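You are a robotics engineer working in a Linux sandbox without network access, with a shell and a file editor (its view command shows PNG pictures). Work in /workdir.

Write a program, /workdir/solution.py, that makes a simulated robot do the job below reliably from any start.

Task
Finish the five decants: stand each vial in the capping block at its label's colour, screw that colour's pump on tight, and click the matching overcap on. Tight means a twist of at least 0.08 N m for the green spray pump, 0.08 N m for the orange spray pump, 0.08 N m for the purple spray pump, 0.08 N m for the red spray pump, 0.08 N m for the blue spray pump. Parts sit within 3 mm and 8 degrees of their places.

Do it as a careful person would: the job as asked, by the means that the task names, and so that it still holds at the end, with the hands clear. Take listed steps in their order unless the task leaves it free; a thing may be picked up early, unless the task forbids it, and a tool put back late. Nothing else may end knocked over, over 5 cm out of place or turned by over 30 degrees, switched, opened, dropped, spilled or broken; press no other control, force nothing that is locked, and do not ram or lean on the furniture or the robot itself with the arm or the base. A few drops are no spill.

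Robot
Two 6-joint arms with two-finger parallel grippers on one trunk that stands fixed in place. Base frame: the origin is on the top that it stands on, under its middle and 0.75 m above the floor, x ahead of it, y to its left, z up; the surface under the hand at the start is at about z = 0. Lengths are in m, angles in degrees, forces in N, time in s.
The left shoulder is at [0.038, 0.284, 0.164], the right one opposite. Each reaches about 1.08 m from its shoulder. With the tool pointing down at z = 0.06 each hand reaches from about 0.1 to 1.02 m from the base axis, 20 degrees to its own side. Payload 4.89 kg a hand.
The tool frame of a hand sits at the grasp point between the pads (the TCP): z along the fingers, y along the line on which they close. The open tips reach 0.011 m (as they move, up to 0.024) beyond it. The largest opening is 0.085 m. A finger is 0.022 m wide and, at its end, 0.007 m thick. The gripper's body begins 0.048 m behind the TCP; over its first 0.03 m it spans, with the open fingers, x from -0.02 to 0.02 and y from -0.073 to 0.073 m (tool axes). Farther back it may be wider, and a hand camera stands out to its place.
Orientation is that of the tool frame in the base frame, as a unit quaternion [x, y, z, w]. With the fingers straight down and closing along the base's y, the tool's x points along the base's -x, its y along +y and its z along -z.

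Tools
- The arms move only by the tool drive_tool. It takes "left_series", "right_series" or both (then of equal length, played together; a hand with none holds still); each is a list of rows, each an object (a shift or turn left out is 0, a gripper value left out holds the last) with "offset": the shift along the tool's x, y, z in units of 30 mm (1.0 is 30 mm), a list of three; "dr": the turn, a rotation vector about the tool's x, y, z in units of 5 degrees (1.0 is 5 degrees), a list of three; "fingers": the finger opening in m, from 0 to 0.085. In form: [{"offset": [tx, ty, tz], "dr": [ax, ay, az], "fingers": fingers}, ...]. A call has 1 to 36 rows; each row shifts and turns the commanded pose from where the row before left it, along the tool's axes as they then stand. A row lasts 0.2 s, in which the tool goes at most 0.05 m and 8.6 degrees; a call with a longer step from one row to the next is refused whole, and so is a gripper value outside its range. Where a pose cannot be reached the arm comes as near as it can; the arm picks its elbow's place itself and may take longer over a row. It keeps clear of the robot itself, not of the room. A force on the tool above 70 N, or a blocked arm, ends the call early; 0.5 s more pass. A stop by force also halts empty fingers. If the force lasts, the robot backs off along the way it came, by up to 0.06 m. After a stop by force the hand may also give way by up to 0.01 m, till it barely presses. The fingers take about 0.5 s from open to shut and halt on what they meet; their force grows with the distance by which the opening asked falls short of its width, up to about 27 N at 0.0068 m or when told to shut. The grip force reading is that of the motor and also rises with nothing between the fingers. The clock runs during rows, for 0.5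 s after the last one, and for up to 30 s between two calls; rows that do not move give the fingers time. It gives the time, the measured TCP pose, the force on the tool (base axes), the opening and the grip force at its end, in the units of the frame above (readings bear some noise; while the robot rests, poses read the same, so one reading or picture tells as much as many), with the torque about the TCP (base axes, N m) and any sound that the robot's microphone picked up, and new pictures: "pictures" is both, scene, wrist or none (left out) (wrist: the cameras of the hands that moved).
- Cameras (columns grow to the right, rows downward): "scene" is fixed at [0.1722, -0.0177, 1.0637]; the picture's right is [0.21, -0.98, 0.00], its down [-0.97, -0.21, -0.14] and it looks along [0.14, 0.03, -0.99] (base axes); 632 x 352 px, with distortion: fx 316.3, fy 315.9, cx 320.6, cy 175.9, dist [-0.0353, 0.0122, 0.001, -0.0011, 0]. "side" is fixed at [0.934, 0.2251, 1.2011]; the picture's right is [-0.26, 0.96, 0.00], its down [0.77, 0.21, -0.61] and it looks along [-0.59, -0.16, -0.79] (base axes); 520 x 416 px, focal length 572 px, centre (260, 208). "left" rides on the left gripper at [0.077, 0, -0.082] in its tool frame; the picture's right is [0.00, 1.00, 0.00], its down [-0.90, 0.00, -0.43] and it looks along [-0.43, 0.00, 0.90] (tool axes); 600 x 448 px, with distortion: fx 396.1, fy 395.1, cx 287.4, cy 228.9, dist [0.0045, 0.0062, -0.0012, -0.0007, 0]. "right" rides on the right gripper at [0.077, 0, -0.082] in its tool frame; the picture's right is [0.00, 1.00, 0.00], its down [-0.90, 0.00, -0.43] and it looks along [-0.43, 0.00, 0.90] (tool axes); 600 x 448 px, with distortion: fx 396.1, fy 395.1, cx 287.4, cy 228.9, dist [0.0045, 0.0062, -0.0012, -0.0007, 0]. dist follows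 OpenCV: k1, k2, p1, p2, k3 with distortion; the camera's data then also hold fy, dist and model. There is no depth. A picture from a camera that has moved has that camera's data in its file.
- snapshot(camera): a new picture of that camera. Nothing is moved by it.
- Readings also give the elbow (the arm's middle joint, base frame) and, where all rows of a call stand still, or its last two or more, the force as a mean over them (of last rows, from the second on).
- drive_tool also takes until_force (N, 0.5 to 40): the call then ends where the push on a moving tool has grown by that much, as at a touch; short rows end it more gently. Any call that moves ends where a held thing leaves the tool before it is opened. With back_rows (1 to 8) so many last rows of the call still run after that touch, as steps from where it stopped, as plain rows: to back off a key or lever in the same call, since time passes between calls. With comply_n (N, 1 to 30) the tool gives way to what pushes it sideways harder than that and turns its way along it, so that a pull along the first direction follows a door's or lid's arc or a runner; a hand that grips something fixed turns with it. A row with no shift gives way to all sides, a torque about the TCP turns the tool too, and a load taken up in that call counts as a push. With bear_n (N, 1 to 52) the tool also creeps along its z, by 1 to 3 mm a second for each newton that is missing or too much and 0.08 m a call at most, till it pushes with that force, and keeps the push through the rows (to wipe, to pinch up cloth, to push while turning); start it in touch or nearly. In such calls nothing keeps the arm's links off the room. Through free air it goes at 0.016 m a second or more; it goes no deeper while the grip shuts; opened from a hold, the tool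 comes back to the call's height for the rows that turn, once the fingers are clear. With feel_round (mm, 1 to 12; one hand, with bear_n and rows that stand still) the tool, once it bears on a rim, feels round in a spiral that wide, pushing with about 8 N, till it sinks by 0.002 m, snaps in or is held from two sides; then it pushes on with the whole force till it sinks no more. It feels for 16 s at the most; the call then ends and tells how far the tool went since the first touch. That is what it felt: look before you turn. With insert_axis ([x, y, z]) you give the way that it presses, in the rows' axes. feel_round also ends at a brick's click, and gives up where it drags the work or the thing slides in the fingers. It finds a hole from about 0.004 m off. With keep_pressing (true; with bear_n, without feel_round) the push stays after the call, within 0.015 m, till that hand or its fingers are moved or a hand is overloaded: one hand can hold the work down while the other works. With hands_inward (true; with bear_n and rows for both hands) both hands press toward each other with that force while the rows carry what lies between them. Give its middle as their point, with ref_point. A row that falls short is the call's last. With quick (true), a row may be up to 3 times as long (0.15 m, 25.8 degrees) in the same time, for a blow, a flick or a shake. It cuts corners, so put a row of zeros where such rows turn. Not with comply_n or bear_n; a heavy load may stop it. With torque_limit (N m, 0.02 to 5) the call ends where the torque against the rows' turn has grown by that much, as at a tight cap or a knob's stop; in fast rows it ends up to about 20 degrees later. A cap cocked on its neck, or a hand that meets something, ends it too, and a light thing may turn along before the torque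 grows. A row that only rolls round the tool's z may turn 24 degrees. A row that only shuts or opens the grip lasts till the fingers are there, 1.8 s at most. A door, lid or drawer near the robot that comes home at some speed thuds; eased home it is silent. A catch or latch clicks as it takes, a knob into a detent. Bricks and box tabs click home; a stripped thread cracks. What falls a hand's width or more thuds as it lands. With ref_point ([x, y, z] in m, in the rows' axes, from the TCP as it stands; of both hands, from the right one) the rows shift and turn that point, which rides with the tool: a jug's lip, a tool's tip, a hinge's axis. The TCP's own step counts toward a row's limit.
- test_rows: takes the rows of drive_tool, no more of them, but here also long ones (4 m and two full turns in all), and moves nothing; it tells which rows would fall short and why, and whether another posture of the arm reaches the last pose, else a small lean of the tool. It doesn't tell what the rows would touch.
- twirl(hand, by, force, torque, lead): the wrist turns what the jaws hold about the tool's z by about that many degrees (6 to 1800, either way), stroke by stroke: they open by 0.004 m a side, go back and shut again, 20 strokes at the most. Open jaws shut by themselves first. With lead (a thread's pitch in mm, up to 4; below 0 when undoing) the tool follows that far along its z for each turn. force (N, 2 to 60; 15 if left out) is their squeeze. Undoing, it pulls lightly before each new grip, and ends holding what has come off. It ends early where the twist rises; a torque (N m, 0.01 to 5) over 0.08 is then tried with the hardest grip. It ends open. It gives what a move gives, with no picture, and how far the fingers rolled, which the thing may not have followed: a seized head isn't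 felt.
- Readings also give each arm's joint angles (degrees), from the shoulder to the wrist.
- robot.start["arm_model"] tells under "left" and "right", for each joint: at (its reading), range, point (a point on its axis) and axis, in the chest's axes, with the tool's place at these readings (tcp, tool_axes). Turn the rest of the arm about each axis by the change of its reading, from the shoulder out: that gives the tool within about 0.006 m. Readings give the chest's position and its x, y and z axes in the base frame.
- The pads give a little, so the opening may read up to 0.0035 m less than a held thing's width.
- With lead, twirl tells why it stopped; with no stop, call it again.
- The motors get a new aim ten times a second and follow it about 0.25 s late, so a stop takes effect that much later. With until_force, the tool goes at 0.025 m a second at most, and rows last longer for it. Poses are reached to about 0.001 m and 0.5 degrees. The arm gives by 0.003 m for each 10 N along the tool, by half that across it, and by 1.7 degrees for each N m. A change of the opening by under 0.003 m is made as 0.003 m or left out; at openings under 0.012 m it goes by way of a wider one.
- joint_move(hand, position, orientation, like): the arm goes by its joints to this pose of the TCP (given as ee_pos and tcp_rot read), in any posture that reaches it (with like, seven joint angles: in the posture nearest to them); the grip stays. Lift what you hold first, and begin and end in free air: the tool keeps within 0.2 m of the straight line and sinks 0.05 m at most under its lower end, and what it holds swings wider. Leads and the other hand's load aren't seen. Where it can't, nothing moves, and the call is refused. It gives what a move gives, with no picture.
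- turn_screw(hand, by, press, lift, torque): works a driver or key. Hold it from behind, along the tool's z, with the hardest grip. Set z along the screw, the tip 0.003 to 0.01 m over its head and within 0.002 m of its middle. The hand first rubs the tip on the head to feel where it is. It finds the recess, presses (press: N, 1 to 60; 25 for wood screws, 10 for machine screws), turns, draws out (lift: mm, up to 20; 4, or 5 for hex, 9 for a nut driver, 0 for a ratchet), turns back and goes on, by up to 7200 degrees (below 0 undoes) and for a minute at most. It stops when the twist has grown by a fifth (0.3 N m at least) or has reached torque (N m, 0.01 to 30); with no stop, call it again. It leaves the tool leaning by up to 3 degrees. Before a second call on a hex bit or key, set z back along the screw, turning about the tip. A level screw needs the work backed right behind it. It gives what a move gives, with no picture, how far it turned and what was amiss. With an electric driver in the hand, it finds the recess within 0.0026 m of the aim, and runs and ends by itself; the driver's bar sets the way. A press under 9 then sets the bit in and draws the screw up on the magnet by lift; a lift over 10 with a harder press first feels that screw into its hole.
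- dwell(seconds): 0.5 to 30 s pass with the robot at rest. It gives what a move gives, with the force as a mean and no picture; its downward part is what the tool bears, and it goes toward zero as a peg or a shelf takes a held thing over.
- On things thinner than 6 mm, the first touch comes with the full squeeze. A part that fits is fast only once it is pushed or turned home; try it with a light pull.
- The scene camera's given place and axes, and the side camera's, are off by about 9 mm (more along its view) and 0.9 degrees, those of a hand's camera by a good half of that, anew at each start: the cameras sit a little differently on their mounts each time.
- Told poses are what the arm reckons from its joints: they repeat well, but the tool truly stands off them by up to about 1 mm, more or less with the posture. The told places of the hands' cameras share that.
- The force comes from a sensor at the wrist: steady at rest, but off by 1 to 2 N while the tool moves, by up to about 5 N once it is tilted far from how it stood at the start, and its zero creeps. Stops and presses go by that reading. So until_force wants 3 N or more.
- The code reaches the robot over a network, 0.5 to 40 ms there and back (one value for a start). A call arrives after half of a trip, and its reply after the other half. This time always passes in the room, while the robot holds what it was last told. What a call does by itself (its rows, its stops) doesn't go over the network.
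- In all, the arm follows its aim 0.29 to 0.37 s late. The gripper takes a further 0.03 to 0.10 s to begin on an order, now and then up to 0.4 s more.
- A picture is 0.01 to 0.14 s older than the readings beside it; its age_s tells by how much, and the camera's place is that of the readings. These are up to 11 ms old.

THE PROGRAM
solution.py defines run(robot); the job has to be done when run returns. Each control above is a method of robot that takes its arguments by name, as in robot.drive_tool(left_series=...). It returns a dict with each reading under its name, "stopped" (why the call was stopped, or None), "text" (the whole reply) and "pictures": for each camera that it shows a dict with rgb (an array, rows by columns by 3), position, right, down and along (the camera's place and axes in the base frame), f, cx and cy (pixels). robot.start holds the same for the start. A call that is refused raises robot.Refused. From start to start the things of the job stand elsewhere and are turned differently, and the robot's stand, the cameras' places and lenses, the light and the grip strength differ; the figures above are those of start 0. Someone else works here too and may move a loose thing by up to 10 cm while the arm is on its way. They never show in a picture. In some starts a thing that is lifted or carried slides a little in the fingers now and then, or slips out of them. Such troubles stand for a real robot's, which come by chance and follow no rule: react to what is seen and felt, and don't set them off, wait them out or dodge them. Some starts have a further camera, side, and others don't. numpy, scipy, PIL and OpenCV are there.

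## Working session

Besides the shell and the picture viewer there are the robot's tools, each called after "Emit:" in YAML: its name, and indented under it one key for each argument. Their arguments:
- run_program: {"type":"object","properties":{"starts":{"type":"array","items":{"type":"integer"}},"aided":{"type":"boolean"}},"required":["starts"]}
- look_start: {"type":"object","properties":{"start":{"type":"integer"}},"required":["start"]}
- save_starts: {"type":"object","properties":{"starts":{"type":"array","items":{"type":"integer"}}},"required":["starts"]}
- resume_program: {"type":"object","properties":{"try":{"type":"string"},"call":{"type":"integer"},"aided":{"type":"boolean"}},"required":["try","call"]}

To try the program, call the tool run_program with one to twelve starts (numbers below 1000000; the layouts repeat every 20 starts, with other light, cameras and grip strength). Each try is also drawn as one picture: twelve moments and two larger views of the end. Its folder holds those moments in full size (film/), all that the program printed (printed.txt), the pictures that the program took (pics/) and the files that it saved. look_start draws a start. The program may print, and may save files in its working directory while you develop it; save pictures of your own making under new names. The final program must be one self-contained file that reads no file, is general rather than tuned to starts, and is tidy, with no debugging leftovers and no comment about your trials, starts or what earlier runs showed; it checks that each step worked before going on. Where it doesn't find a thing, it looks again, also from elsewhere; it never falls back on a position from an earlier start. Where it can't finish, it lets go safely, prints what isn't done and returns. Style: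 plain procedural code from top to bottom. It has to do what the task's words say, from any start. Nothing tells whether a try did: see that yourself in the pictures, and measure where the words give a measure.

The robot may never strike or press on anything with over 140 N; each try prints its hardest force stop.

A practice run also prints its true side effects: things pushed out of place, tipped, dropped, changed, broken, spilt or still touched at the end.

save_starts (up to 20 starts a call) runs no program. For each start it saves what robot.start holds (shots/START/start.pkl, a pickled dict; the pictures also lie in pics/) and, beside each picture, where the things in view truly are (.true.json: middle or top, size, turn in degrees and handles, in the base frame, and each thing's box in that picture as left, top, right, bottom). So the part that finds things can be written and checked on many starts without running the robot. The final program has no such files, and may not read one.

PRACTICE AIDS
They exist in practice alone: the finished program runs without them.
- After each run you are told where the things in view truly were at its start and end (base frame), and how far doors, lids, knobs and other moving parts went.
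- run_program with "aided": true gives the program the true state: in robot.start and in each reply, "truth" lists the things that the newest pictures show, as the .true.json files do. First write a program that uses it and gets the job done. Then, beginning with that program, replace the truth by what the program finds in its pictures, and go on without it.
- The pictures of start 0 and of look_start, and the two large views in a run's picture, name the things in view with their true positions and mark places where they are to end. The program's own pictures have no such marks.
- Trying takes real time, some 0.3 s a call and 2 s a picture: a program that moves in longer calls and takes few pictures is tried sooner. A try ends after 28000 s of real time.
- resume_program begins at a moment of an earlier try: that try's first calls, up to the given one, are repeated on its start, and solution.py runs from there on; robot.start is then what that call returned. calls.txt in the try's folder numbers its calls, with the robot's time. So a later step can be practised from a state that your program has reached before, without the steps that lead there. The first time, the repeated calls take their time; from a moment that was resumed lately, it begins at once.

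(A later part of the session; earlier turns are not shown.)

View /workdir/runs/033_start203/film.png

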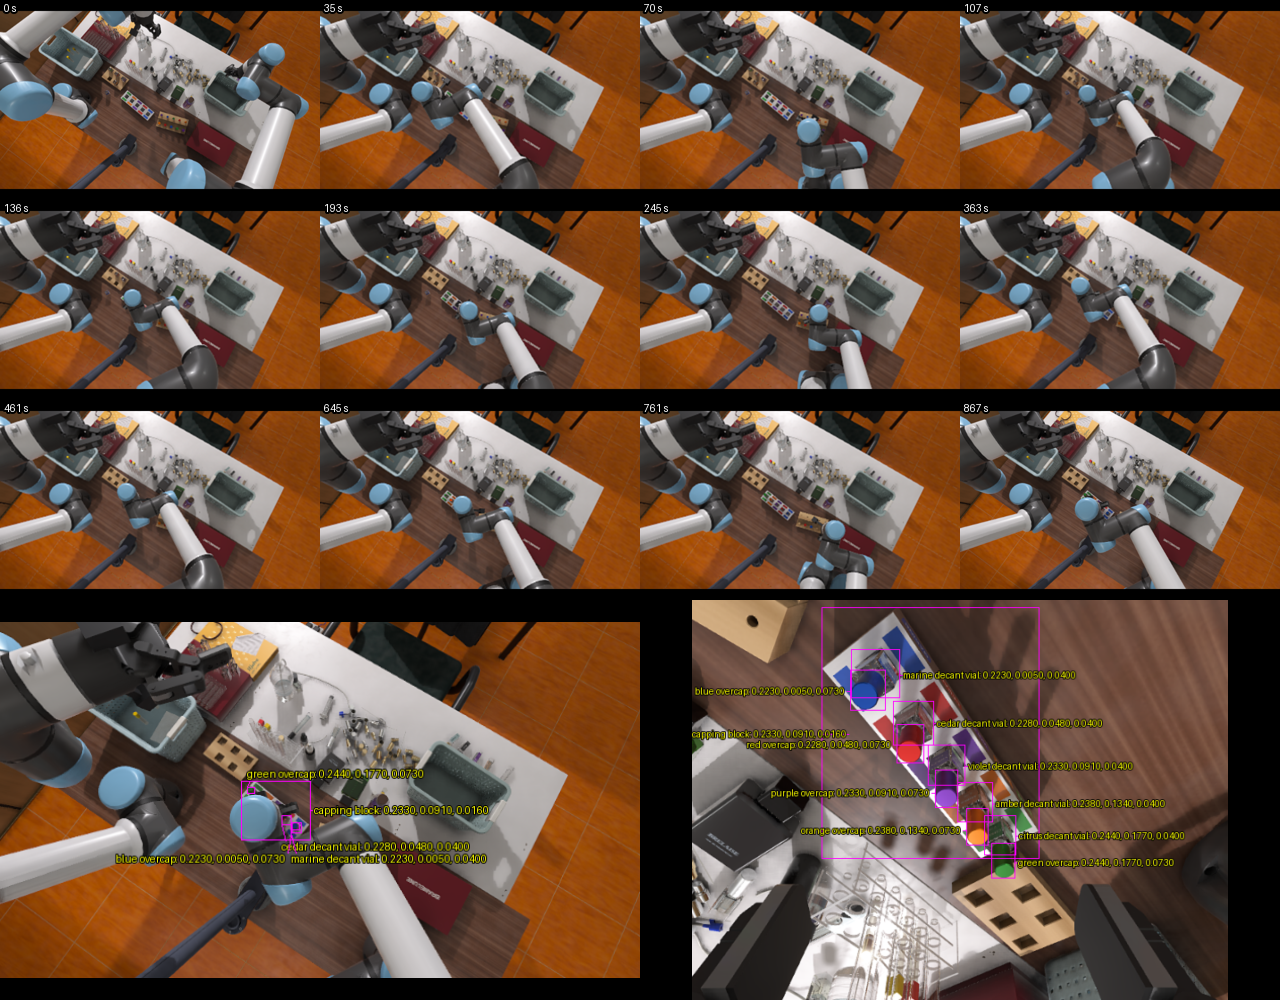

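Emit:
run_program:
  starts: [41012,52213,63414,74615,85816,97017,108218,219419,330603,441804,553009,664210]

```text
start 41012: the program ran to its end; ended at 825 s after 645 calls; force stops 0; side effects: none; picture: runs/034_start41012/film.png
truly, at the start (base frame, m): capping block middle [0.215, 0.101, 0.016], turned 32.0 degrees; citrus decant vial middle [0.243, 0.384, 0.034], turned -84.0 degrees; amber decant vial middle [0.204, 0.298, 0.034], turned -84.0 degrees; violet decant vial middle [0.254, 0.276, 0.034], turned -84.0 degrees; cedar decant vial middle [0.248, 0.33, 0.034], turned -84.0 degrees; marine decant vial middle [0.198, 0.352, 0.034], turned -84.0 degrees; green spray pump middle [0.258, -0.141, 0.036], turned -64.0 degrees; green overcap middle [0.23, -0.196, 0.034], turned -64.0 degrees; orange spray pump middle [0.291, -0.207, 0.036], turned -64.0 degrees; orange overcap middle [0.181, -0.097, 0.034], turned -64.0 degrees; purple spray pump middle [0.226, -0.075, 0.036], turned -64.0 degrees; purple overcap middle [0.246, -0.23, 0.034], turned -64.0 degrees; red spray pump middle [0.275, -0.174, 0.036], turned -64.0 degrees; red overcap middle [0.197, -0.13, 0.034], turned -64.0 degrees; blue spray pump middle [0.242, -0.108, 0.036], turned -64.0 degrees; blue overcap middle [0.213, -0.163, 0.034], turned -64.0 degrees
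truly, at the end (base frame, m): capping block middle [0.215, 0.101, 0.016], turned 32.0 degrees; citrus decant vial middle [0.142, 0.056, 0.04], turned -151.0 degrees; amber decant vial middle [0.178, 0.079, 0.04], turned -151.0 degrees; violet decant vial middle [0.215, 0.101, 0.04], turned -151.0 degrees; cedar decant vial middle [0.252, 0.124, 0.04], turned -151.0 degrees; marine decant vial middle [0.288, 0.147, 0.04], turned -151.0 degrees; green spray pump middle [0.142, 0.056, 0.056], turned -78.0 degrees; green overcap middle [0.142, 0.056, 0.073], turned 57.0 degrees; orange spray pump middle [0.178, 0.079, 0.056], turned 22.0 degrees; orange overcap middle [0.178, 0.079, 0.073], turned -79.0 degrees; purple spray pump middle [0.215, 0.101, 0.056], turned -69.0 degrees; purple overcap middle [0.215, 0.101, 0.073], turned 41.0 degrees; red spray pump middle [0.252, 0.124, 0.056], turned -29.0 degrees; red overcap middle [0.252, 0.124, 0.073], turned -70.0 degrees; blue spray pump middle [0.288, 0.147, 0.056], turned -120.0 degrees; blue overcap middle [0.288, 0.147, 0.073], turned -93.0 degrees
All five decants are finished.

start 52213: the program ran to its end; ended at 852 s after 652 calls; force stops 0; side effects: none; picture: runs/034_start52213/film.png
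truly, at the start (base frame, m): capping block middle [0.22, 0.138, 0.016], turned -73.0 degrees; citrus decant vial middle [0.316, 0.414, 0.034], turned -107.0 degrees; amber decant vial middle [0.246, 0.351, 0.034], turned -107.0 degrees; violet decant vial middle [0.283, 0.31, 0.034], turned -107.0 degrees; cedar decant vial middle [0.3, 0.362, 0.034], turned -107.0 degrees; marine decant vial middle [0.262, 0.402, 0.034], turned -107.0 degrees; green spray pump middle [0.253, -0.106, 0.036], turned -95.0 degrees; green overcap middle [0.201, -0.139, 0.034], turned -95.0 degrees; orange spray pump middle [0.247, -0.18, 0.036], turned -95.0 degrees; orange overcap middle [0.21, -0.028, 0.034], turned -95.0 degrees; purple spray pump middle [0.26, -0.033, 0.036], turned -95.0 degrees; purple overcap middle [0.197, -0.176, 0.034], turned -95.0 degrees; red spray pump middle [0.25, -0.143, 0.036], turned -95.0 degrees; red overcap middle [0.207, -0.065, 0.034], turned -95.0 degrees; blue spray pump middle [0.257, -0.069, 0.036], turned -95.0 degrees; blue overcap middle [0.204, -0.102, 0.034], turned -95.0 degrees
truly, at the end (base frame, m): capping block middle [0.22, 0.138, 0.016], turned -73.0 degrees; citrus decant vial middle [0.195, 0.22, 0.04], turned -165.0 degrees; amber decant vial middle [0.207, 0.179, 0.04], turned -75.0 degrees; violet decant vial middle [0.22, 0.138, 0.04], turned -75.0 degrees; cedar decant vial middle [0.233, 0.097, 0.04], turned -75.0 degrees; marine decant vial middle [0.245, 0.056, 0.04], turned -75.0 degrees; green spray pump middle [0.195, 0.22, 0.056], turned -69.0 degrees; green overcap middle [0.195, 0.22, 0.073], turned 21.0 degrees; orange spray pump middle [0.207, 0.179, 0.056], turned 64.0 degrees; orange overcap middle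 [0.207, 0.179, 0.073], turned -78.0 degrees; purple spray pump middle [0.22, 0.138, 0.056], turned -87.0 degrees; purple overcap middle [0.22, 0.138, 0.073], turned 69.0 degrees; red spray pump middle [0.233, 0.097, 0.056], turned 40.0 degrees; red overcap middle [0.233, 0.097, 0.073], turned -88.0 degrees; blue spray pump middle [0.245, 0.056, 0.056], turned -108.0 degrees; blue overcap middle [0.245, 0.056, 0.073], turned -76.0 degrees
All five decants are finished.

start 63414: the program ran to its end; ended at 923 s after 770 calls; force stops 0; side effects: none; picture: runs/034_start63414/film.png
truly, at the start (base frame, m): capping block middle [0.185, 0.183, 0.016], turned -67.0 degrees; citrus decant vial middle [0.291, 0.464, 0.034], turned -97.0 degrees; amber decant vial middle [0.234, 0.39, 0.034], turned -97.0 degrees; violet decant vial middle [0.278, 0.357, 0.034], turned -97.0 degrees; cedar decant vial middle [0.285, 0.411, 0.034], turned -97.0 degrees; marine decant vial middle [0.24, 0.443, 0.034], turned -97.0 degrees; green spray pump middle [0.294, -0.04, 0.036], turned -85.0 degrees; green overcap middle [0.248, -0.082, 0.034], turned -85.0 degrees; orange spray pump middle [0.301, -0.114, 0.036], turned -85.0 degrees; orange overcap middle [0.238, 0.029, 0.034], turned -85.0 degrees; purple spray pump middle [0.287, 0.033, 0.036], turned -85.0 degrees; purple overcap middle [0.251, -0.119, 0.034], turned -85.0 degrees; red spray pump middle [0.298, -0.077, 0.036], turned -85.0 degrees; red overcap middle [0.241, -0.008, 0.034], turned -85.0 degrees; blue spray pump middle [0.291, -0.004, 0.036], turned -85.0 degrees; blue overcap middle [0.245, -0.045, 0.034], turned -85.0 degrees
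truly, at the end (base frame, m): capping block middle [0.185, 0.182, 0.016], turned -67.0 degrees; citrus decant vial middle [0.152, 0.261, 0.04], turned -70.0 degrees; amber decant vial middle [0.169, 0.222, 0.04], turned -70.0 degrees; violet decant vial middle [0.185, 0.182, 0.04], turned 20.0 degrees; cedar decant vial middle [0.202, 0.143, 0.04], turned 20.0 degrees; marine decant vial middle [0.219, 0.103, 0.04], turned -70.0 degrees; green spray pump middle [0.152, 0.261, 0.056], turned -12.0 degrees; green overcap middle [0.152, 0.261, 0.073], turned 21.0 degrees; orange spray pump middle [0.169, 0.222, 0.056], turned 63.0 degrees; orange overcap middle [0.169, 0.222, 0.073], turned -54.0 degrees; purple spray pump middle [0.185, 0.182, 0.056], turned 5.0 degrees; purple overcap middle [0.185, 0.182, 0.073], turned 68.0 degrees; red spray pump middle [0.202, 0.143, 0.056], turned -23.0 degrees; red overcap middle [0.202, 0.143, 0.073], turned -85.0 degrees; blue spray pump middle [0.219, 0.103, 0.056], turned -42.0 degrees; blue overcap middle [0.219, 0.103, 0.073], turned -60.0 degrees
All five decants are finished.

start 74615: the program ran to its end; ended at 863 s after 655 calls; force stops 0; side effects: none; picture: runs/034_start74615/film.png
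truly, at the start (base frame, m): capping block middle [0.207, 0.073, 0.016], turned -80.0 degrees; citrus decant vial middle [0.274, 0.367, 0.034], turned -102.0 degrees; amber decant vial middle [0.211, 0.298, 0.034], turned -102.0 degrees; violet decant vial middle [0.252, 0.261, 0.034], turned -102.0 degrees; cedar decant vial middle [0.263, 0.314, 0.034], turned -102.0 degrees; marine decant vial middle [0.222, 0.35, 0.034], turned -102.0 degrees; green spray pump middle [0.277, -0.16, 0.036], turned -91.0 degrees; green overcap middle [0.227, -0.197, 0.034], turned -91.0 degrees; orange spray pump middle [0.276, -0.234, 0.036], turned -91.0 degrees; orange overcap middle [0.228, -0.086, 0.034], turned -91.0 degrees; purple spray pump middle [0.278, -0.086, 0.036], turned -91.0 degrees; purple overcap middle [0.226, -0.234, 0.034], turned -91.0 degrees; red spray pump middle [0.277, -0.197, 0.036], turned -91.0 degrees; red overcap middle [0.228, -0.123, 0.034], turned -91.0 degrees; blue spray pump middle [0.278, -0.123, 0.036], turned -91.0 degrees; blue overcap middle [0.227, -0.16, 0.034], turned -91.0 degrees
truly, at the end (base frame, m): capping block middle [0.207, 0.07, 0.016], turned -80.0 degrees; citrus decant vial middle [0.192, 0.155, 0.04], turned -82.0 degrees; amber decant vial middle [0.199, 0.112, 0.04], turned -83.0 degrees; violet decant vial middle [0.206, 0.07, 0.04], turned 7.0 degrees; cedar decant vial middle [0.214, 0.028, 0.04], turned 8.0 degrees; marine decant vial middle [0.221, -0.015, 0.04], turned -82.0 degrees; green spray pump middle [0.192, 0.155, 0.056], turned -32.0 degrees; green overcap middle [0.192, 0.155, 0.073], turned 33.0 degrees; orange spray pump middle [0.199, 0.112, 0.056], turned 68.0 degrees; orange overcap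 middle [0.199, 0.112, 0.073], turned -73.0 degrees; purple spray pump middle [0.206, 0.07, 0.056], turned -27.0 degrees; purple overcap middle [0.206, 0.07, 0.073], turned 62.0 degrees; red spray pump middle [0.214, 0.028, 0.056], turned -27.0 degrees; red overcap middle [0.214, 0.028, 0.073], turned -82.0 degrees; blue spray pump middle [0.221, -0.015, 0.056], turned -43.0 degrees; blue overcap middle [0.221, -0.014, 0.074], turned -84.0 degrees
All five decants are finished.

start 85816: the program ran to its end; ended at 879 s after 662 calls; force stops 0; side effects: none; picture: runs/034_start85816/film.png
truly, at the start (base frame, m): capping block middle [0.241, 0.077, 0.016], turned -125.0 degrees; citrus decant vial middle [0.298, 0.37, 0.034], turned -80.0 degrees; amber decant vial middle [0.265, 0.282, 0.034], turned -80.0 degrees; violet decant vial middle [0.317, 0.264, 0.034], turned -80.0 degrees; cedar decant vial middle [0.307, 0.317, 0.034], turned -80.0 degrees; marine decant vial middle [0.255, 0.335, 0.034], turned -80.0 degrees; green spray pump middle [0.323, -0.163, 0.036], turned -88.0 degrees; green overcap middle [0.274, -0.201, 0.034], turned -88.0 degrees; orange spray pump middle [0.325, -0.237, 0.036], turned -88.0 degrees; orange overcap middle [0.27, -0.09, 0.034], turned -88.0 degrees; purple spray pump middle [0.32, -0.089, 0.036], turned -88.0 degrees; purple overcap middle [0.275, -0.238, 0.034], turned -88.0 degrees; red spray pump middle [0.324, -0.2, 0.036], turned -88.0 degrees; red overcap middle [0.271, -0.127, 0.034], turned -88.0 degrees; blue spray pump middle [0.321, -0.126, 0.036], turned -88.0 degrees; blue overcap middle [0.273, -0.164, 0.034], turned -88.0 degrees
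truly, at the end (base frame, m): capping block middle [0.241, 0.077, 0.016], turned -125.0 degrees; citrus decant vial middle [0.29, 0.147, 0.04], turned -125.0 degrees; amber decant vial middle [0.265, 0.112, 0.04], turned -128.0 degrees; violet decant vial middle [0.241, 0.077, 0.04], turned -38.0 degrees; cedar decant vial middle [0.216, 0.041, 0.04], turned -38.0 degrees; marine decant vial middle [0.192, 0.006, 0.04], turned -127.0 degrees; green spray pump middle [0.29, 0.147, 0.056], turned -22.0 degrees; green overcap middle [0.29, 0.147, 0.073], turned 40.0 degrees; orange spray pump middle [0.265, 0.112, 0.056], turned 60.0 degrees; orange overcap middle [0.265, 0.112, 0.073], turned -88.0 degrees; purple spray pump middle [0.241, 0.077, 0.056], turned -28.0 degrees; purple overcap middle [0.241, 0.077, 0.073], turned 68.0 degrees; red spray pump middle [0.216, 0.041, 0.056], turned -27.0 degrees; red overcap middle [0.216, 0.041, 0.073], turned -92.0 degrees; blue spray pump middle [0.192, 0.006, 0.056], turned -36.0 degrees; blue overcap middle [0.192, 0.006, 0.073], turned -62.0 degrees
All five decants are finished.

start 97017: the program ran to its end; ended at 826 s after 652 calls; force stops 0; side effects: none; picture: runs/034_start97017/film.png
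truly, at the start (base frame, m): capping block middle [0.208, 0.072, 0.016], turned -73.0 degrees; citrus decant vial middle [0.317, 0.354, 0.034], turned -93.0 degrees; amber decant vial middle [0.196, 0.267, 0.028], turned -80.0 degrees; violet decant vial middle [0.311, 0.246, 0.034], turned -93.0 degrees; cedar decant vial middle [0.314, 0.3, 0.034], turned -93.0 degrees; marine decant vial middle [0.268, 0.33, 0.034], turned -93.0 degrees; green spray pump middle [0.242, -0.154, 0.036], turned -90.0 degrees; green overcap middle [0.192, -0.191, 0.034], turned -90.0 degrees; orange spray pump middle [0.242, -0.228, 0.036], turned -90.0 degrees; orange overcap middle [0.192, -0.08, 0.034], turned -90.0 degrees; purple spray pump middle [0.242, -0.08, 0.036], turned -90.0 degrees; purple overcap middle [0.192, -0.228, 0.034], turned -90.0 degrees; red spray pump middle [0.242, -0.191, 0.036], turned -90.0 degrees; red overcap middle [0.192, -0.117, 0.034], turned -90.0 degrees; blue spray pump middle [0.242, -0.117, 0.036], turned -90.0 degrees; blue overcap middle [0.192, -0.154, 0.034], turned -90.0 degrees
truly, at the end (base frame, m): capping block middle [0.209, 0.071, 0.016], turned -72.0 degrees; citrus decant vial middle [0.183, 0.153, 0.04], turned -165.0 degrees; amber decant vial middle [0.196, 0.113, 0.04], turned -75.0 degrees; violet decant vial middle [0.209, 0.071, 0.04], turned 15.0 degrees; cedar decant vial middle [0.222, 0.03, 0.04], turned 15.0 degrees; marine decant vial middle [0.235, -0.011, 0.04], turned -75.0 degrees; green spray pump middle [0.183, 0.153, 0.056], turned -83.0 degrees; green overcap middle [0.183, 0.154, 0.074], turned 18.0 degrees; orange spray pump middle [0.196, 0.113, 0.056], turned 54.0 degrees; orange overcap middle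 [0.196, 0.113, 0.073], turned -99.0 degrees; purple spray pump middle [0.209, 0.071, 0.056], turned -95.0 degrees; purple overcap middle [0.209, 0.071, 0.073], turned 60.0 degrees; red spray pump middle [0.222, 0.03, 0.056], turned 23.0 degrees; red overcap middle [0.222, 0.03, 0.073], turned -94.0 degrees; blue spray pump middle [0.235, -0.011, 0.056], turned -86.0 degrees; blue overcap middle [0.235, -0.011, 0.073], turned -79.0 degrees
All five decants are finished.

start 108218: the program ran to its end; ended at 860 s after 648 calls; force stops 0; side effects: none; picture: runs/034_start108218/film.png
truly, at the start (base frame, m): capping block middle [0.238, 0.075, 0.016], turned 8.0 degrees; citrus decant vial middle [0.255, 0.313, 0.034], turned -101.0 degrees; amber decant vial middle [0.192, 0.243, 0.034], turned -101.0 degrees; violet decant vial middle [0.234, 0.207, 0.034], turned -101.0 degrees; cedar decant vial middle [0.245, 0.26, 0.034], turned -101.0 degrees; marine decant vial middle [0.203, 0.296, 0.034], turned -101.0 degrees; green spray pump middle [0.269, -0.139, 0.036], turned -83.0 degrees; green overcap middle [0.224, -0.181, 0.034], turned -83.0 degrees; orange spray pump middle [0.278, -0.212, 0.036], turned -83.0 degrees; orange overcap middle [0.211, -0.071, 0.034], turned -83.0 degrees; purple spray pump middle [0.26, -0.065, 0.036], turned -83.0 degrees; purple overcap middle [0.229, -0.218, 0.034], turned -83.0 degrees; red spray pump middle [0.274, -0.175, 0.036], turned -83.0 degrees; red overcap middle [0.215, -0.108, 0.034], turned -83.0 degrees; blue spray pump middle [0.265, -0.102, 0.036], turned -83.0 degrees; blue overcap middle [0.22, -0.145, 0.034], turned -83.0 degrees
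truly, at the end (base frame, m): capping block middle [0.238, 0.074, 0.016], turned 8.0 degrees; citrus decant vial middle [0.153, 0.062, 0.04], turned -85.0 degrees; amber decant vial middle [0.195, 0.068, 0.04], turned -175.0 degrees; violet decant vial middle [0.238, 0.074, 0.04], turned -85.0 degrees; cedar decant vial middle [0.28, 0.08, 0.04], turned -175.0 degrees; marine decant vial middle [0.323, 0.087, 0.04], turned -175.0 degrees; green spray pump middle [0.153, 0.062, 0.056], turned -80.0 degrees; green overcap middle [0.153, 0.062, 0.073], turned 42.0 degrees; orange spray pump middle [0.195, 0.068, 0.056], turned 70.0 degrees; orange overcap middle [0.195, 0.068, 0.073], turned -76.0 degrees; purple spray pump middle [0.238, 0.074, 0.056], turned -87.0 degrees; purple overcap middle [0.238, 0.074, 0.073], turned 52.0 degrees; red spray pump middle [0.28, 0.08, 0.056], turned 32.0 degrees; red overcap middle [0.28, 0.08, 0.073], turned -88.0 degrees; blue spray pump middle [0.323, 0.087, 0.056], turned -123.0 degrees; blue overcap middle [0.323, 0.087, 0.073], turned -125.0 degrees
All five decants are finished.

start 219419: the program ran to its end; ended at 879 s after 678 calls; force stops 0; side effects: none; picture: runs/034_start219419/film.png
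truly, at the start (base frame, m): capping block middle [0.216, 0.038, 0.016], turned -180.0 degrees; citrus decant vial middle [0.277, 0.248, 0.034], turned -123.0 degrees; amber decant vial middle [0.193, 0.206, 0.034], turned -123.0 degrees; violet decant vial middle [0.218, 0.158, 0.034], turned -123.0 degrees; cedar decant vial middle [0.248, 0.203, 0.034], turned -123.0 degrees; marine decant vial middle [0.222, 0.252, 0.034], turned -123.0 degrees; green spray pump middle [0.313, -0.111, 0.036], turned -80.0 degrees; green overcap middle [0.269, -0.156, 0.034], turned -80.0 degrees; orange spray pump middle [0.325, -0.184, 0.036], turned -80.0 degrees; orange overcap middle [0.251, -0.046, 0.034], turned -80.0 degrees; purple spray pump middle [0.3, -0.038, 0.036], turned -80.0 degrees; purple overcap middle [0.275, -0.192, 0.034], turned -80.0 degrees; red spray pump middle [0.319, -0.147, 0.036], turned -80.0 degrees; red overcap middle [0.257, -0.083, 0.034], turned -80.0 degrees; blue spray pump middle [0.306, -0.074, 0.036], turned -80.0 degrees; blue overcap middle [0.263, -0.119, 0.034], turned -80.0 degrees
truly, at the end (base frame, m): capping block middle [0.216, 0.036, 0.016], turned -178.0 degrees; citrus decant vial middle [0.302, 0.039, 0.04], turned 179.0 degrees; amber decant vial middle [0.259, 0.037, 0.04], turned 179.0 degrees; violet decant vial middle [0.216, 0.036, 0.04], turned 179.0 degrees; cedar decant vial middle [0.173, 0.035, 0.04], turned 179.0 degrees; marine decant vial middle [0.13, 0.034, 0.04], turned 179.0 degrees; green spray pump middle [0.302, 0.039, 0.056], turned -15.0 degrees; green overcap middle [0.302, 0.039, 0.073], turned 20.0 degrees; orange spray pump middle [0.259, 0.037, 0.056], turned 80.0 degrees; orange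 overcap middle [0.259, 0.037, 0.073], turned -97.0 degrees; purple spray pump middle [0.216, 0.036, 0.056], turned 21.0 degrees; purple overcap middle [0.216, 0.036, 0.073], turned 43.0 degrees; red spray pump middle [0.173, 0.035, 0.056], turned -16.0 degrees; red overcap middle [0.173, 0.035, 0.073], turned -95.0 degrees; blue spray pump middle [0.13, 0.034, 0.056], turned -39.0 degrees; blue overcap middle [0.13, 0.034, 0.073], turned -79.0 degrees
All five decants are finished.

start 330603: the program ran to its end; ended at 883 s after 696 calls; force stops 0; side effects: none; picture: runs/034_start330603/film.png
truly, at the start (base frame, m): capping block middle [0.232, 0.091, 0.016], turned -97.0 degrees; citrus decant vial middle [0.331, 0.363, 0.034], turned -94.0 degrees; amber decant vial middle [0.278, 0.285, 0.034], turned -94.0 degrees; violet decant vial middle [0.324, 0.255, 0.034], turned -94.0 degrees; cedar decant vial middle [0.328, 0.309, 0.034], turned -94.0 degrees; marine decant vial middle [0.198, 0.294, 0.028], turned 63.0 degrees; green spray pump middle [0.28, -0.139, 0.036], turned -74.0 degrees; green overcap middle [0.242, -0.189, 0.034], turned -74.0 degrees; orange spray pump middle [0.3, -0.211, 0.036], turned -74.0 degrees; orange overcap middle [0.211, -0.082, 0.034], turned -74.0 degrees; purple spray pump middle [0.259, -0.068, 0.036], turned -74.0 degrees; purple overcap middle [0.252, -0.224, 0.034], turned -74.0 degrees; red spray pump middle [0.29, -0.175, 0.036], turned -74.0 degrees; red overcap middle [0.221, -0.118, 0.034], turned -74.0 degrees; blue spray pump middle [0.269, -0.104, 0.036], turned -74.0 degrees; blue overcap middle [0.232, -0.153, 0.034], turned -74.0 degrees
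truly, at the end (base frame, m): capping block middle [0.233, 0.091, 0.016], turned -97.0 degrees; citrus decant vial middle [0.243, 0.176, 0.04], turned -100.0 degrees; amber decant vial middle [0.238, 0.133, 0.04], turned -100.0 degrees; violet decant vial middle [0.233, 0.091, 0.04], turned -9.0 degrees; cedar decant vial middle [0.228, 0.048, 0.04], turned -9.0 degrees; marine decant vial middle [0.222, 0.005, 0.04], turned 80.0 degrees; green spray pump middle [0.243, 0.176, 0.056], turned -85.0 degrees; green overcap middle [0.243, 0.176, 0.073], turned 33.0 degrees; orange spray pump middle [0.238, 0.133, 0.056], turned 72.0 degrees; orange overcap middle [0.238, 0.133, 0.073], turned -86.0 degrees; purple spray pump middle [0.233, 0.091, 0.056], turned -83.0 degrees; purple overcap middle [0.233, 0.091, 0.073], turned 53.0 degrees; red spray pump middle [0.228, 0.048, 0.056], turned -24.0 degrees; red overcap middle [0.228, 0.048, 0.073], turned -83.0 degrees; blue spray pump middle [0.222, 0.005, 0.056], turned -78.0 degrees; blue overcap middle [0.222, 0.005, 0.073], turned -69.0 degrees
All five decants are finished.

start 441804: the program ran to its end; ended at 778 s after 641 calls; force stops 0; side effects: none; picture: runs/034_start441804/film.png
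truly, at the start (base frame, m): capping block middle [0.202, 0.043, 0.016], turned -148.0 degrees; citrus decant vial middle [0.309, 0.392, 0.028], turned -170.0 degrees; amber decant vial middle [0.197, 0.267, 0.034], turned -96.0 degrees; violet decant vial middle [0.242, 0.235, 0.034], turned -96.0 degrees; cedar decant vial middle [0.248, 0.289, 0.034], turned -96.0 degrees; marine decant vial middle [0.203, 0.321, 0.034], turned -96.0 degrees; green spray pump middle [0.259, -0.159, 0.036], turned -92.0 degrees; green overcap middle [0.207, -0.195, 0.034], turned -92.0 degrees; orange spray pump middle [0.256, -0.233, 0.036], turned -92.0 degrees; orange overcap middle [0.211, -0.084, 0.034], turned -92.0 degrees; purple spray pump middle [0.261, -0.086, 0.036], turned -92.0 degrees; purple overcap middle [0.206, -0.232, 0.034], turned -92.0 degrees; red spray pump middle [0.257, -0.196, 0.036], turned -92.0 degrees; red overcap middle [0.21, -0.121, 0.034], turned -92.0 degrees; blue spray pump middle [0.26, -0.123, 0.036], turned -92.0 degrees; blue overcap middle [0.209, -0.158, 0.034], turned -92.0 degrees
truly, at the end (base frame, m): capping block middle [0.202, 0.043, 0.016], turned -148.0 degrees; citrus decant vial middle [0.275, 0.088, 0.04], turned 119.0 degrees; amber decant vial middle [0.239, 0.065, 0.04], turned -150.0 degrees; violet decant vial middle [0.202, 0.043, 0.04], turned -151.0 degrees; cedar decant vial middle [0.165, 0.02, 0.04], turned -151.0 degrees; marine decant vial middle [0.129, -0.003, 0.04], turned -151.0 degrees; green spray pump middle [0.275, 0.088, 0.056], turned -70.0 degrees; green overcap middle [0.275, 0.088, 0.073], turned 1.0 degrees; orange spray pump middle [0.239, 0.065, 0.056], turned 66.0 degrees; orange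 overcap middle [0.239, 0.065, 0.073], turned -87.0 degrees; purple spray pump middle [0.202, 0.043, 0.056], turned -84.0 degrees; purple overcap middle [0.202, 0.043, 0.073], turned 64.0 degrees; red spray pump middle [0.165, 0.02, 0.056], turned 34.0 degrees; red overcap middle [0.165, 0.02, 0.073], turned -73.0 degrees; blue spray pump middle [0.129, -0.003, 0.056], turned -85.0 degrees; blue overcap middle [0.129, -0.003, 0.073], turned -81.0 degrees
All five decants are finished.

start 553009: the program ran to its end; ended at 850 s after 652 calls; force stops 0; side effects: none; picture: runs/034_start553009/film.png
truly, at the start (base frame, m): capping block middle [0.249, 0.062, 0.016], turned 121.0 degrees; citrus decant vial middle [0.292, 0.339, 0.034], turned -83.0 degrees; amber decant vial middle [0.254, 0.252, 0.034], turned -83.0 degrees; violet decant vial middle [0.305, 0.232, 0.034], turned -83.0 degrees; cedar decant vial middle [0.299, 0.285, 0.034], turned -83.0 degrees; marine decant vial middle [0.247, 0.306, 0.034], turned -83.0 degrees; green spray pump middle [0.274, -0.157, 0.036], turned -87.0 degrees; green overcap middle [0.226, -0.197, 0.034], turned -87.0 degrees; orange spray pump middle [0.277, -0.231, 0.036], turned -87.0 degrees; orange overcap middle [0.22, -0.086, 0.034], turned -87.0 degrees; purple spray pump middle [0.27, -0.083, 0.036], turned -87.0 degrees; purple overcap middle [0.227, -0.234, 0.034], turned -87.0 degrees; red spray pump middle [0.275, -0.194, 0.036], turned -87.0 degrees; red overcap middle [0.222, -0.123, 0.034], turned -87.0 degrees; blue spray pump middle [0.272, -0.12, 0.036], turned -87.0 degrees; blue overcap middle [0.224, -0.16, 0.034], turned -87.0 degrees
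truly, at the end (base frame, m): capping block middle [0.248, 0.062, 0.016], turned 121.0 degrees; citrus decant vial middle [0.292, -0.011, 0.04], turned -152.0 degrees; amber decant vial middle [0.27, 0.026, 0.04], turned -152.0 degrees; violet decant vial middle [0.248, 0.063, 0.04], turned 28.0 degrees; cedar decant vial middle [0.226, 0.1, 0.04], turned 29.0 degrees; marine decant vial middle [0.204, 0.136, 0.04], turned -62.0 degrees; green spray pump middle [0.292, -0.011, 0.056], turned -98.0 degrees; green overcap middle [0.292, -0.011, 0.073], turned 5.0 degrees; orange spray pump middle [0.27, 0.026, 0.056], turned 73.0 degrees; orange overcap middle [0.27, 0.026, 0.073], turned -79.0 degrees; purple spray pump middle [0.248, 0.063, 0.056], turned -79.0 degrees; purple overcap middle [0.248, 0.063, 0.073], turned 81.0 degrees; red spray pump middle [0.226, 0.1, 0.056], turned 50.0 degrees; red overcap middle [0.226, 0.1, 0.073], turned -66.0 degrees; blue spray pump middle [0.204, 0.136, 0.056], turned -89.0 degrees; blue overcap middle [0.204, 0.136, 0.073], turned -60.0 degrees
All five decants are finished.

start 664210: the program ran to its end; ended at 896 s after 771 calls; force stops 0; side effects: none; picture: runs/034_start664210/film.png
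truly, at the start (base frame, m): capping block middle [0.247, 0.015, 0.016], turned -127.0 degrees; citrus decant vial middle [0.218, 0.313, 0.034], turned -72.0 degrees; amber decant vial middle [0.198, 0.221, 0.034], turned -72.0 degrees; violet decant vial middle [0.252, 0.21, 0.034], turned -72.0 degrees; cedar decant vial middle [0.235, 0.261, 0.034], turned -72.0 degrees; marine decant vial middle [0.181, 0.272, 0.034], turned -72.0 degrees; green spray pump middle [0.259, -0.214, 0.036], turned -92.0 degrees; green overcap middle [0.208, -0.249, 0.034], turned -92.0 degrees; orange spray pump middle [0.256, -0.288, 0.036], turned -92.0 degrees; orange overcap middle [0.212, -0.138, 0.034], turned -92.0 degrees; purple spray pump middle [0.262, -0.14, 0.036], turned -92.0 degrees; purple overcap middle [0.206, -0.286, 0.034], turned -92.0 degrees; red spray pump middle [0.258, -0.251, 0.036], turned -92.0 degrees; red overcap middle [0.21, -0.175, 0.034], turned -92.0 degrees; blue spray pump middle [0.26, -0.177, 0.036], turned -92.0 degrees; blue overcap middle [0.209, -0.212, 0.034], turned -92.0 degrees
truly, at the end (base frame, m): capping block middle [0.249, 0.012, 0.016], turned -126.0 degrees; citrus decant vial middle [0.3, 0.081, 0.04], turned 141.0 degrees; amber decant vial middle [0.274, 0.046, 0.04], turned -39.0 degrees; violet decant vial middle [0.249, 0.012, 0.04], turned -129.0 degrees; cedar decant vial middle [0.224, -0.023, 0.04], turned -39.0 degrees; marine decant vial middle [0.198, -0.058, 0.04], turned -129.0 degrees; green spray pump middle [0.3, 0.081, 0.056], turned -120.0 degrees; green overcap middle [0.3, 0.081, 0.073], turned 1.0 degrees; orange spray pump middle [0.274, 0.046, 0.056], turned 32.0 degrees; orange overcap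 middle [0.274, 0.046, 0.073], turned -154.0 degrees; purple spray pump middle [0.249, 0.012, 0.056], turned -92.0 degrees; purple overcap middle [0.249, 0.012, 0.073], turned -58.0 degrees; red spray pump middle [0.224, -0.023, 0.056], turned 33.0 degrees; red overcap middle [0.224, -0.023, 0.073], turned -91.0 degrees; blue spray pump middle [0.198, -0.058, 0.056], turned -94.0 degrees; blue overcap middle [0.198, -0.058, 0.073], turned -95.0 degrees
All five decants are finished.
```

```bash
cd /workdir && md5sum solution.py runs/033_start200/solution.py runs/034_start664210/solution.py; grep -n -E "open\(|note\(|tag\(|truth|pickle|# dev" solution.py; cat runs/03[34]_*/printed.txt | sort | uniq -c; python - <<'E'
import glob,os
from PIL import Image,ImageDraw
ds=sorted(glob.glob('runs/03[34]_start*'))
W=Image.new('RGB',(15*110,8*230))
for i,d in enumerate(ds):
    fs=sorted((f for f in glob.glob(d+'/pics/*.png') if not os.path.basename(f).startswith('000')),key=lambda f:int(os.path.basename(f).split('_')[0]))
    print(len(fs),end=' ')
    for k in range(5):
        im=Image.open(fs[-63+4*k]).convert('RGB').crop((232,190,342,420))
        if k==0: ImageDraw.Draw(im).text((2,2),d.split('start')[1],fill=(255,255,0))
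        W.paste(im,((i%3*5+k)*110,i//3*230))
W.save('v/a.png')
E
```

```text
660b989f1e569d595cc74eeebf4dcbaf  solution.py
660b989f1e569d595cc74eeebf4dcbaf  runs/033_start200/solution.py
660b989f1e569d595cc74eeebf4dcbaf  runs/034_start664210/solution.py
     24 All five decants are finished.
81 81 81 83 81 81 81 81 81 81 81 81 81 86 81 81 81 81 81 80 81 81 81 81 
```

View /workdir/v/a.png

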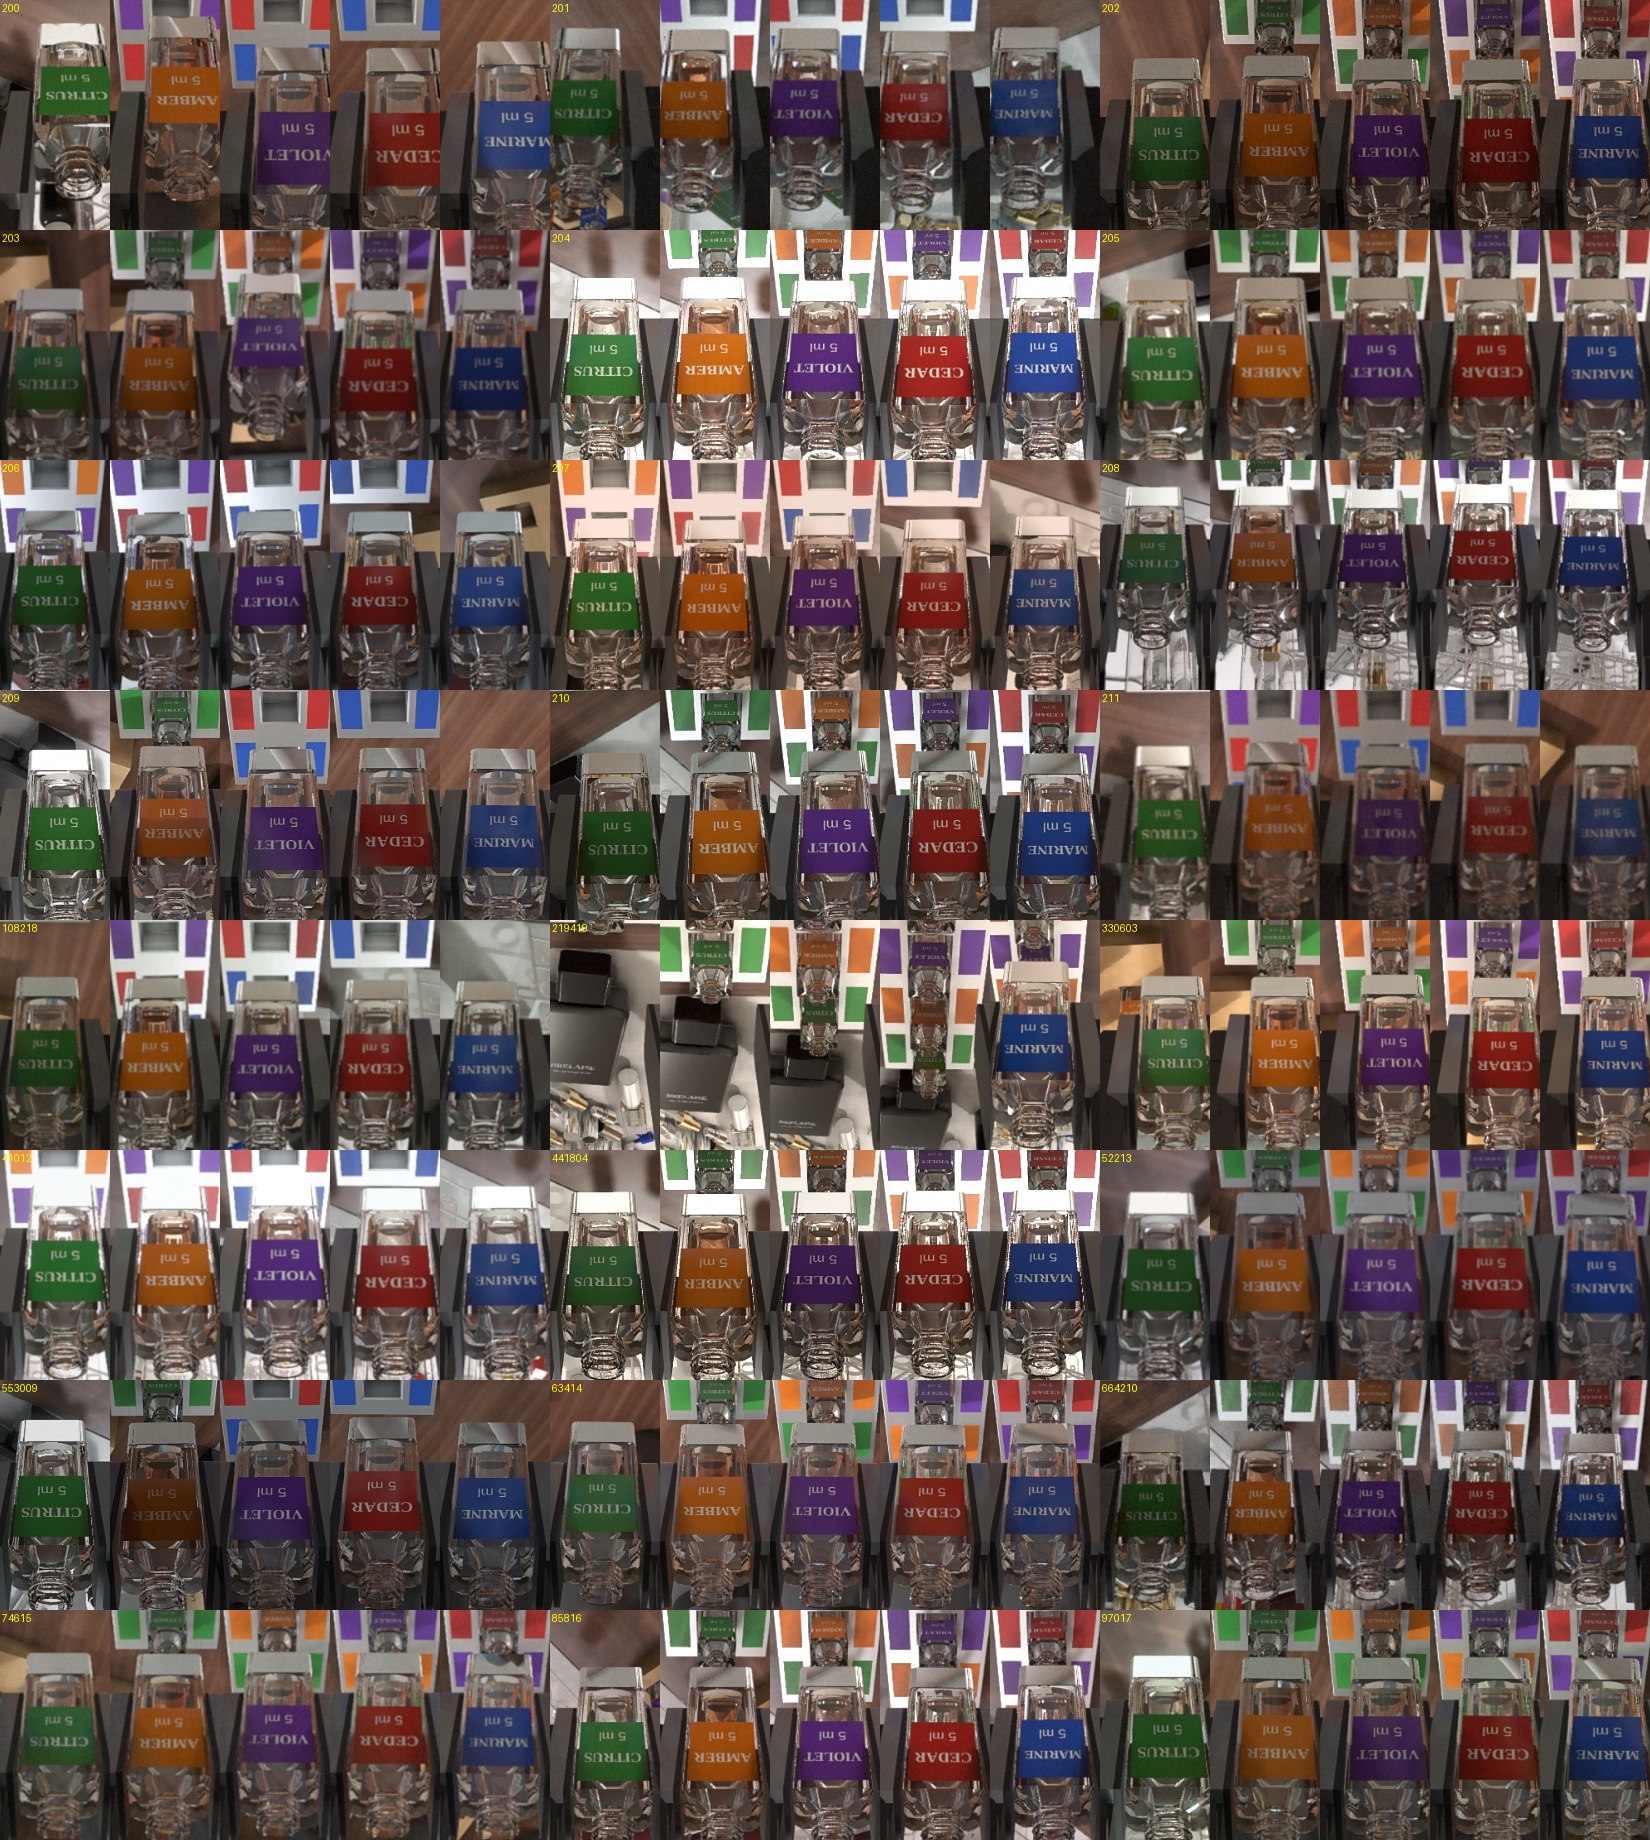

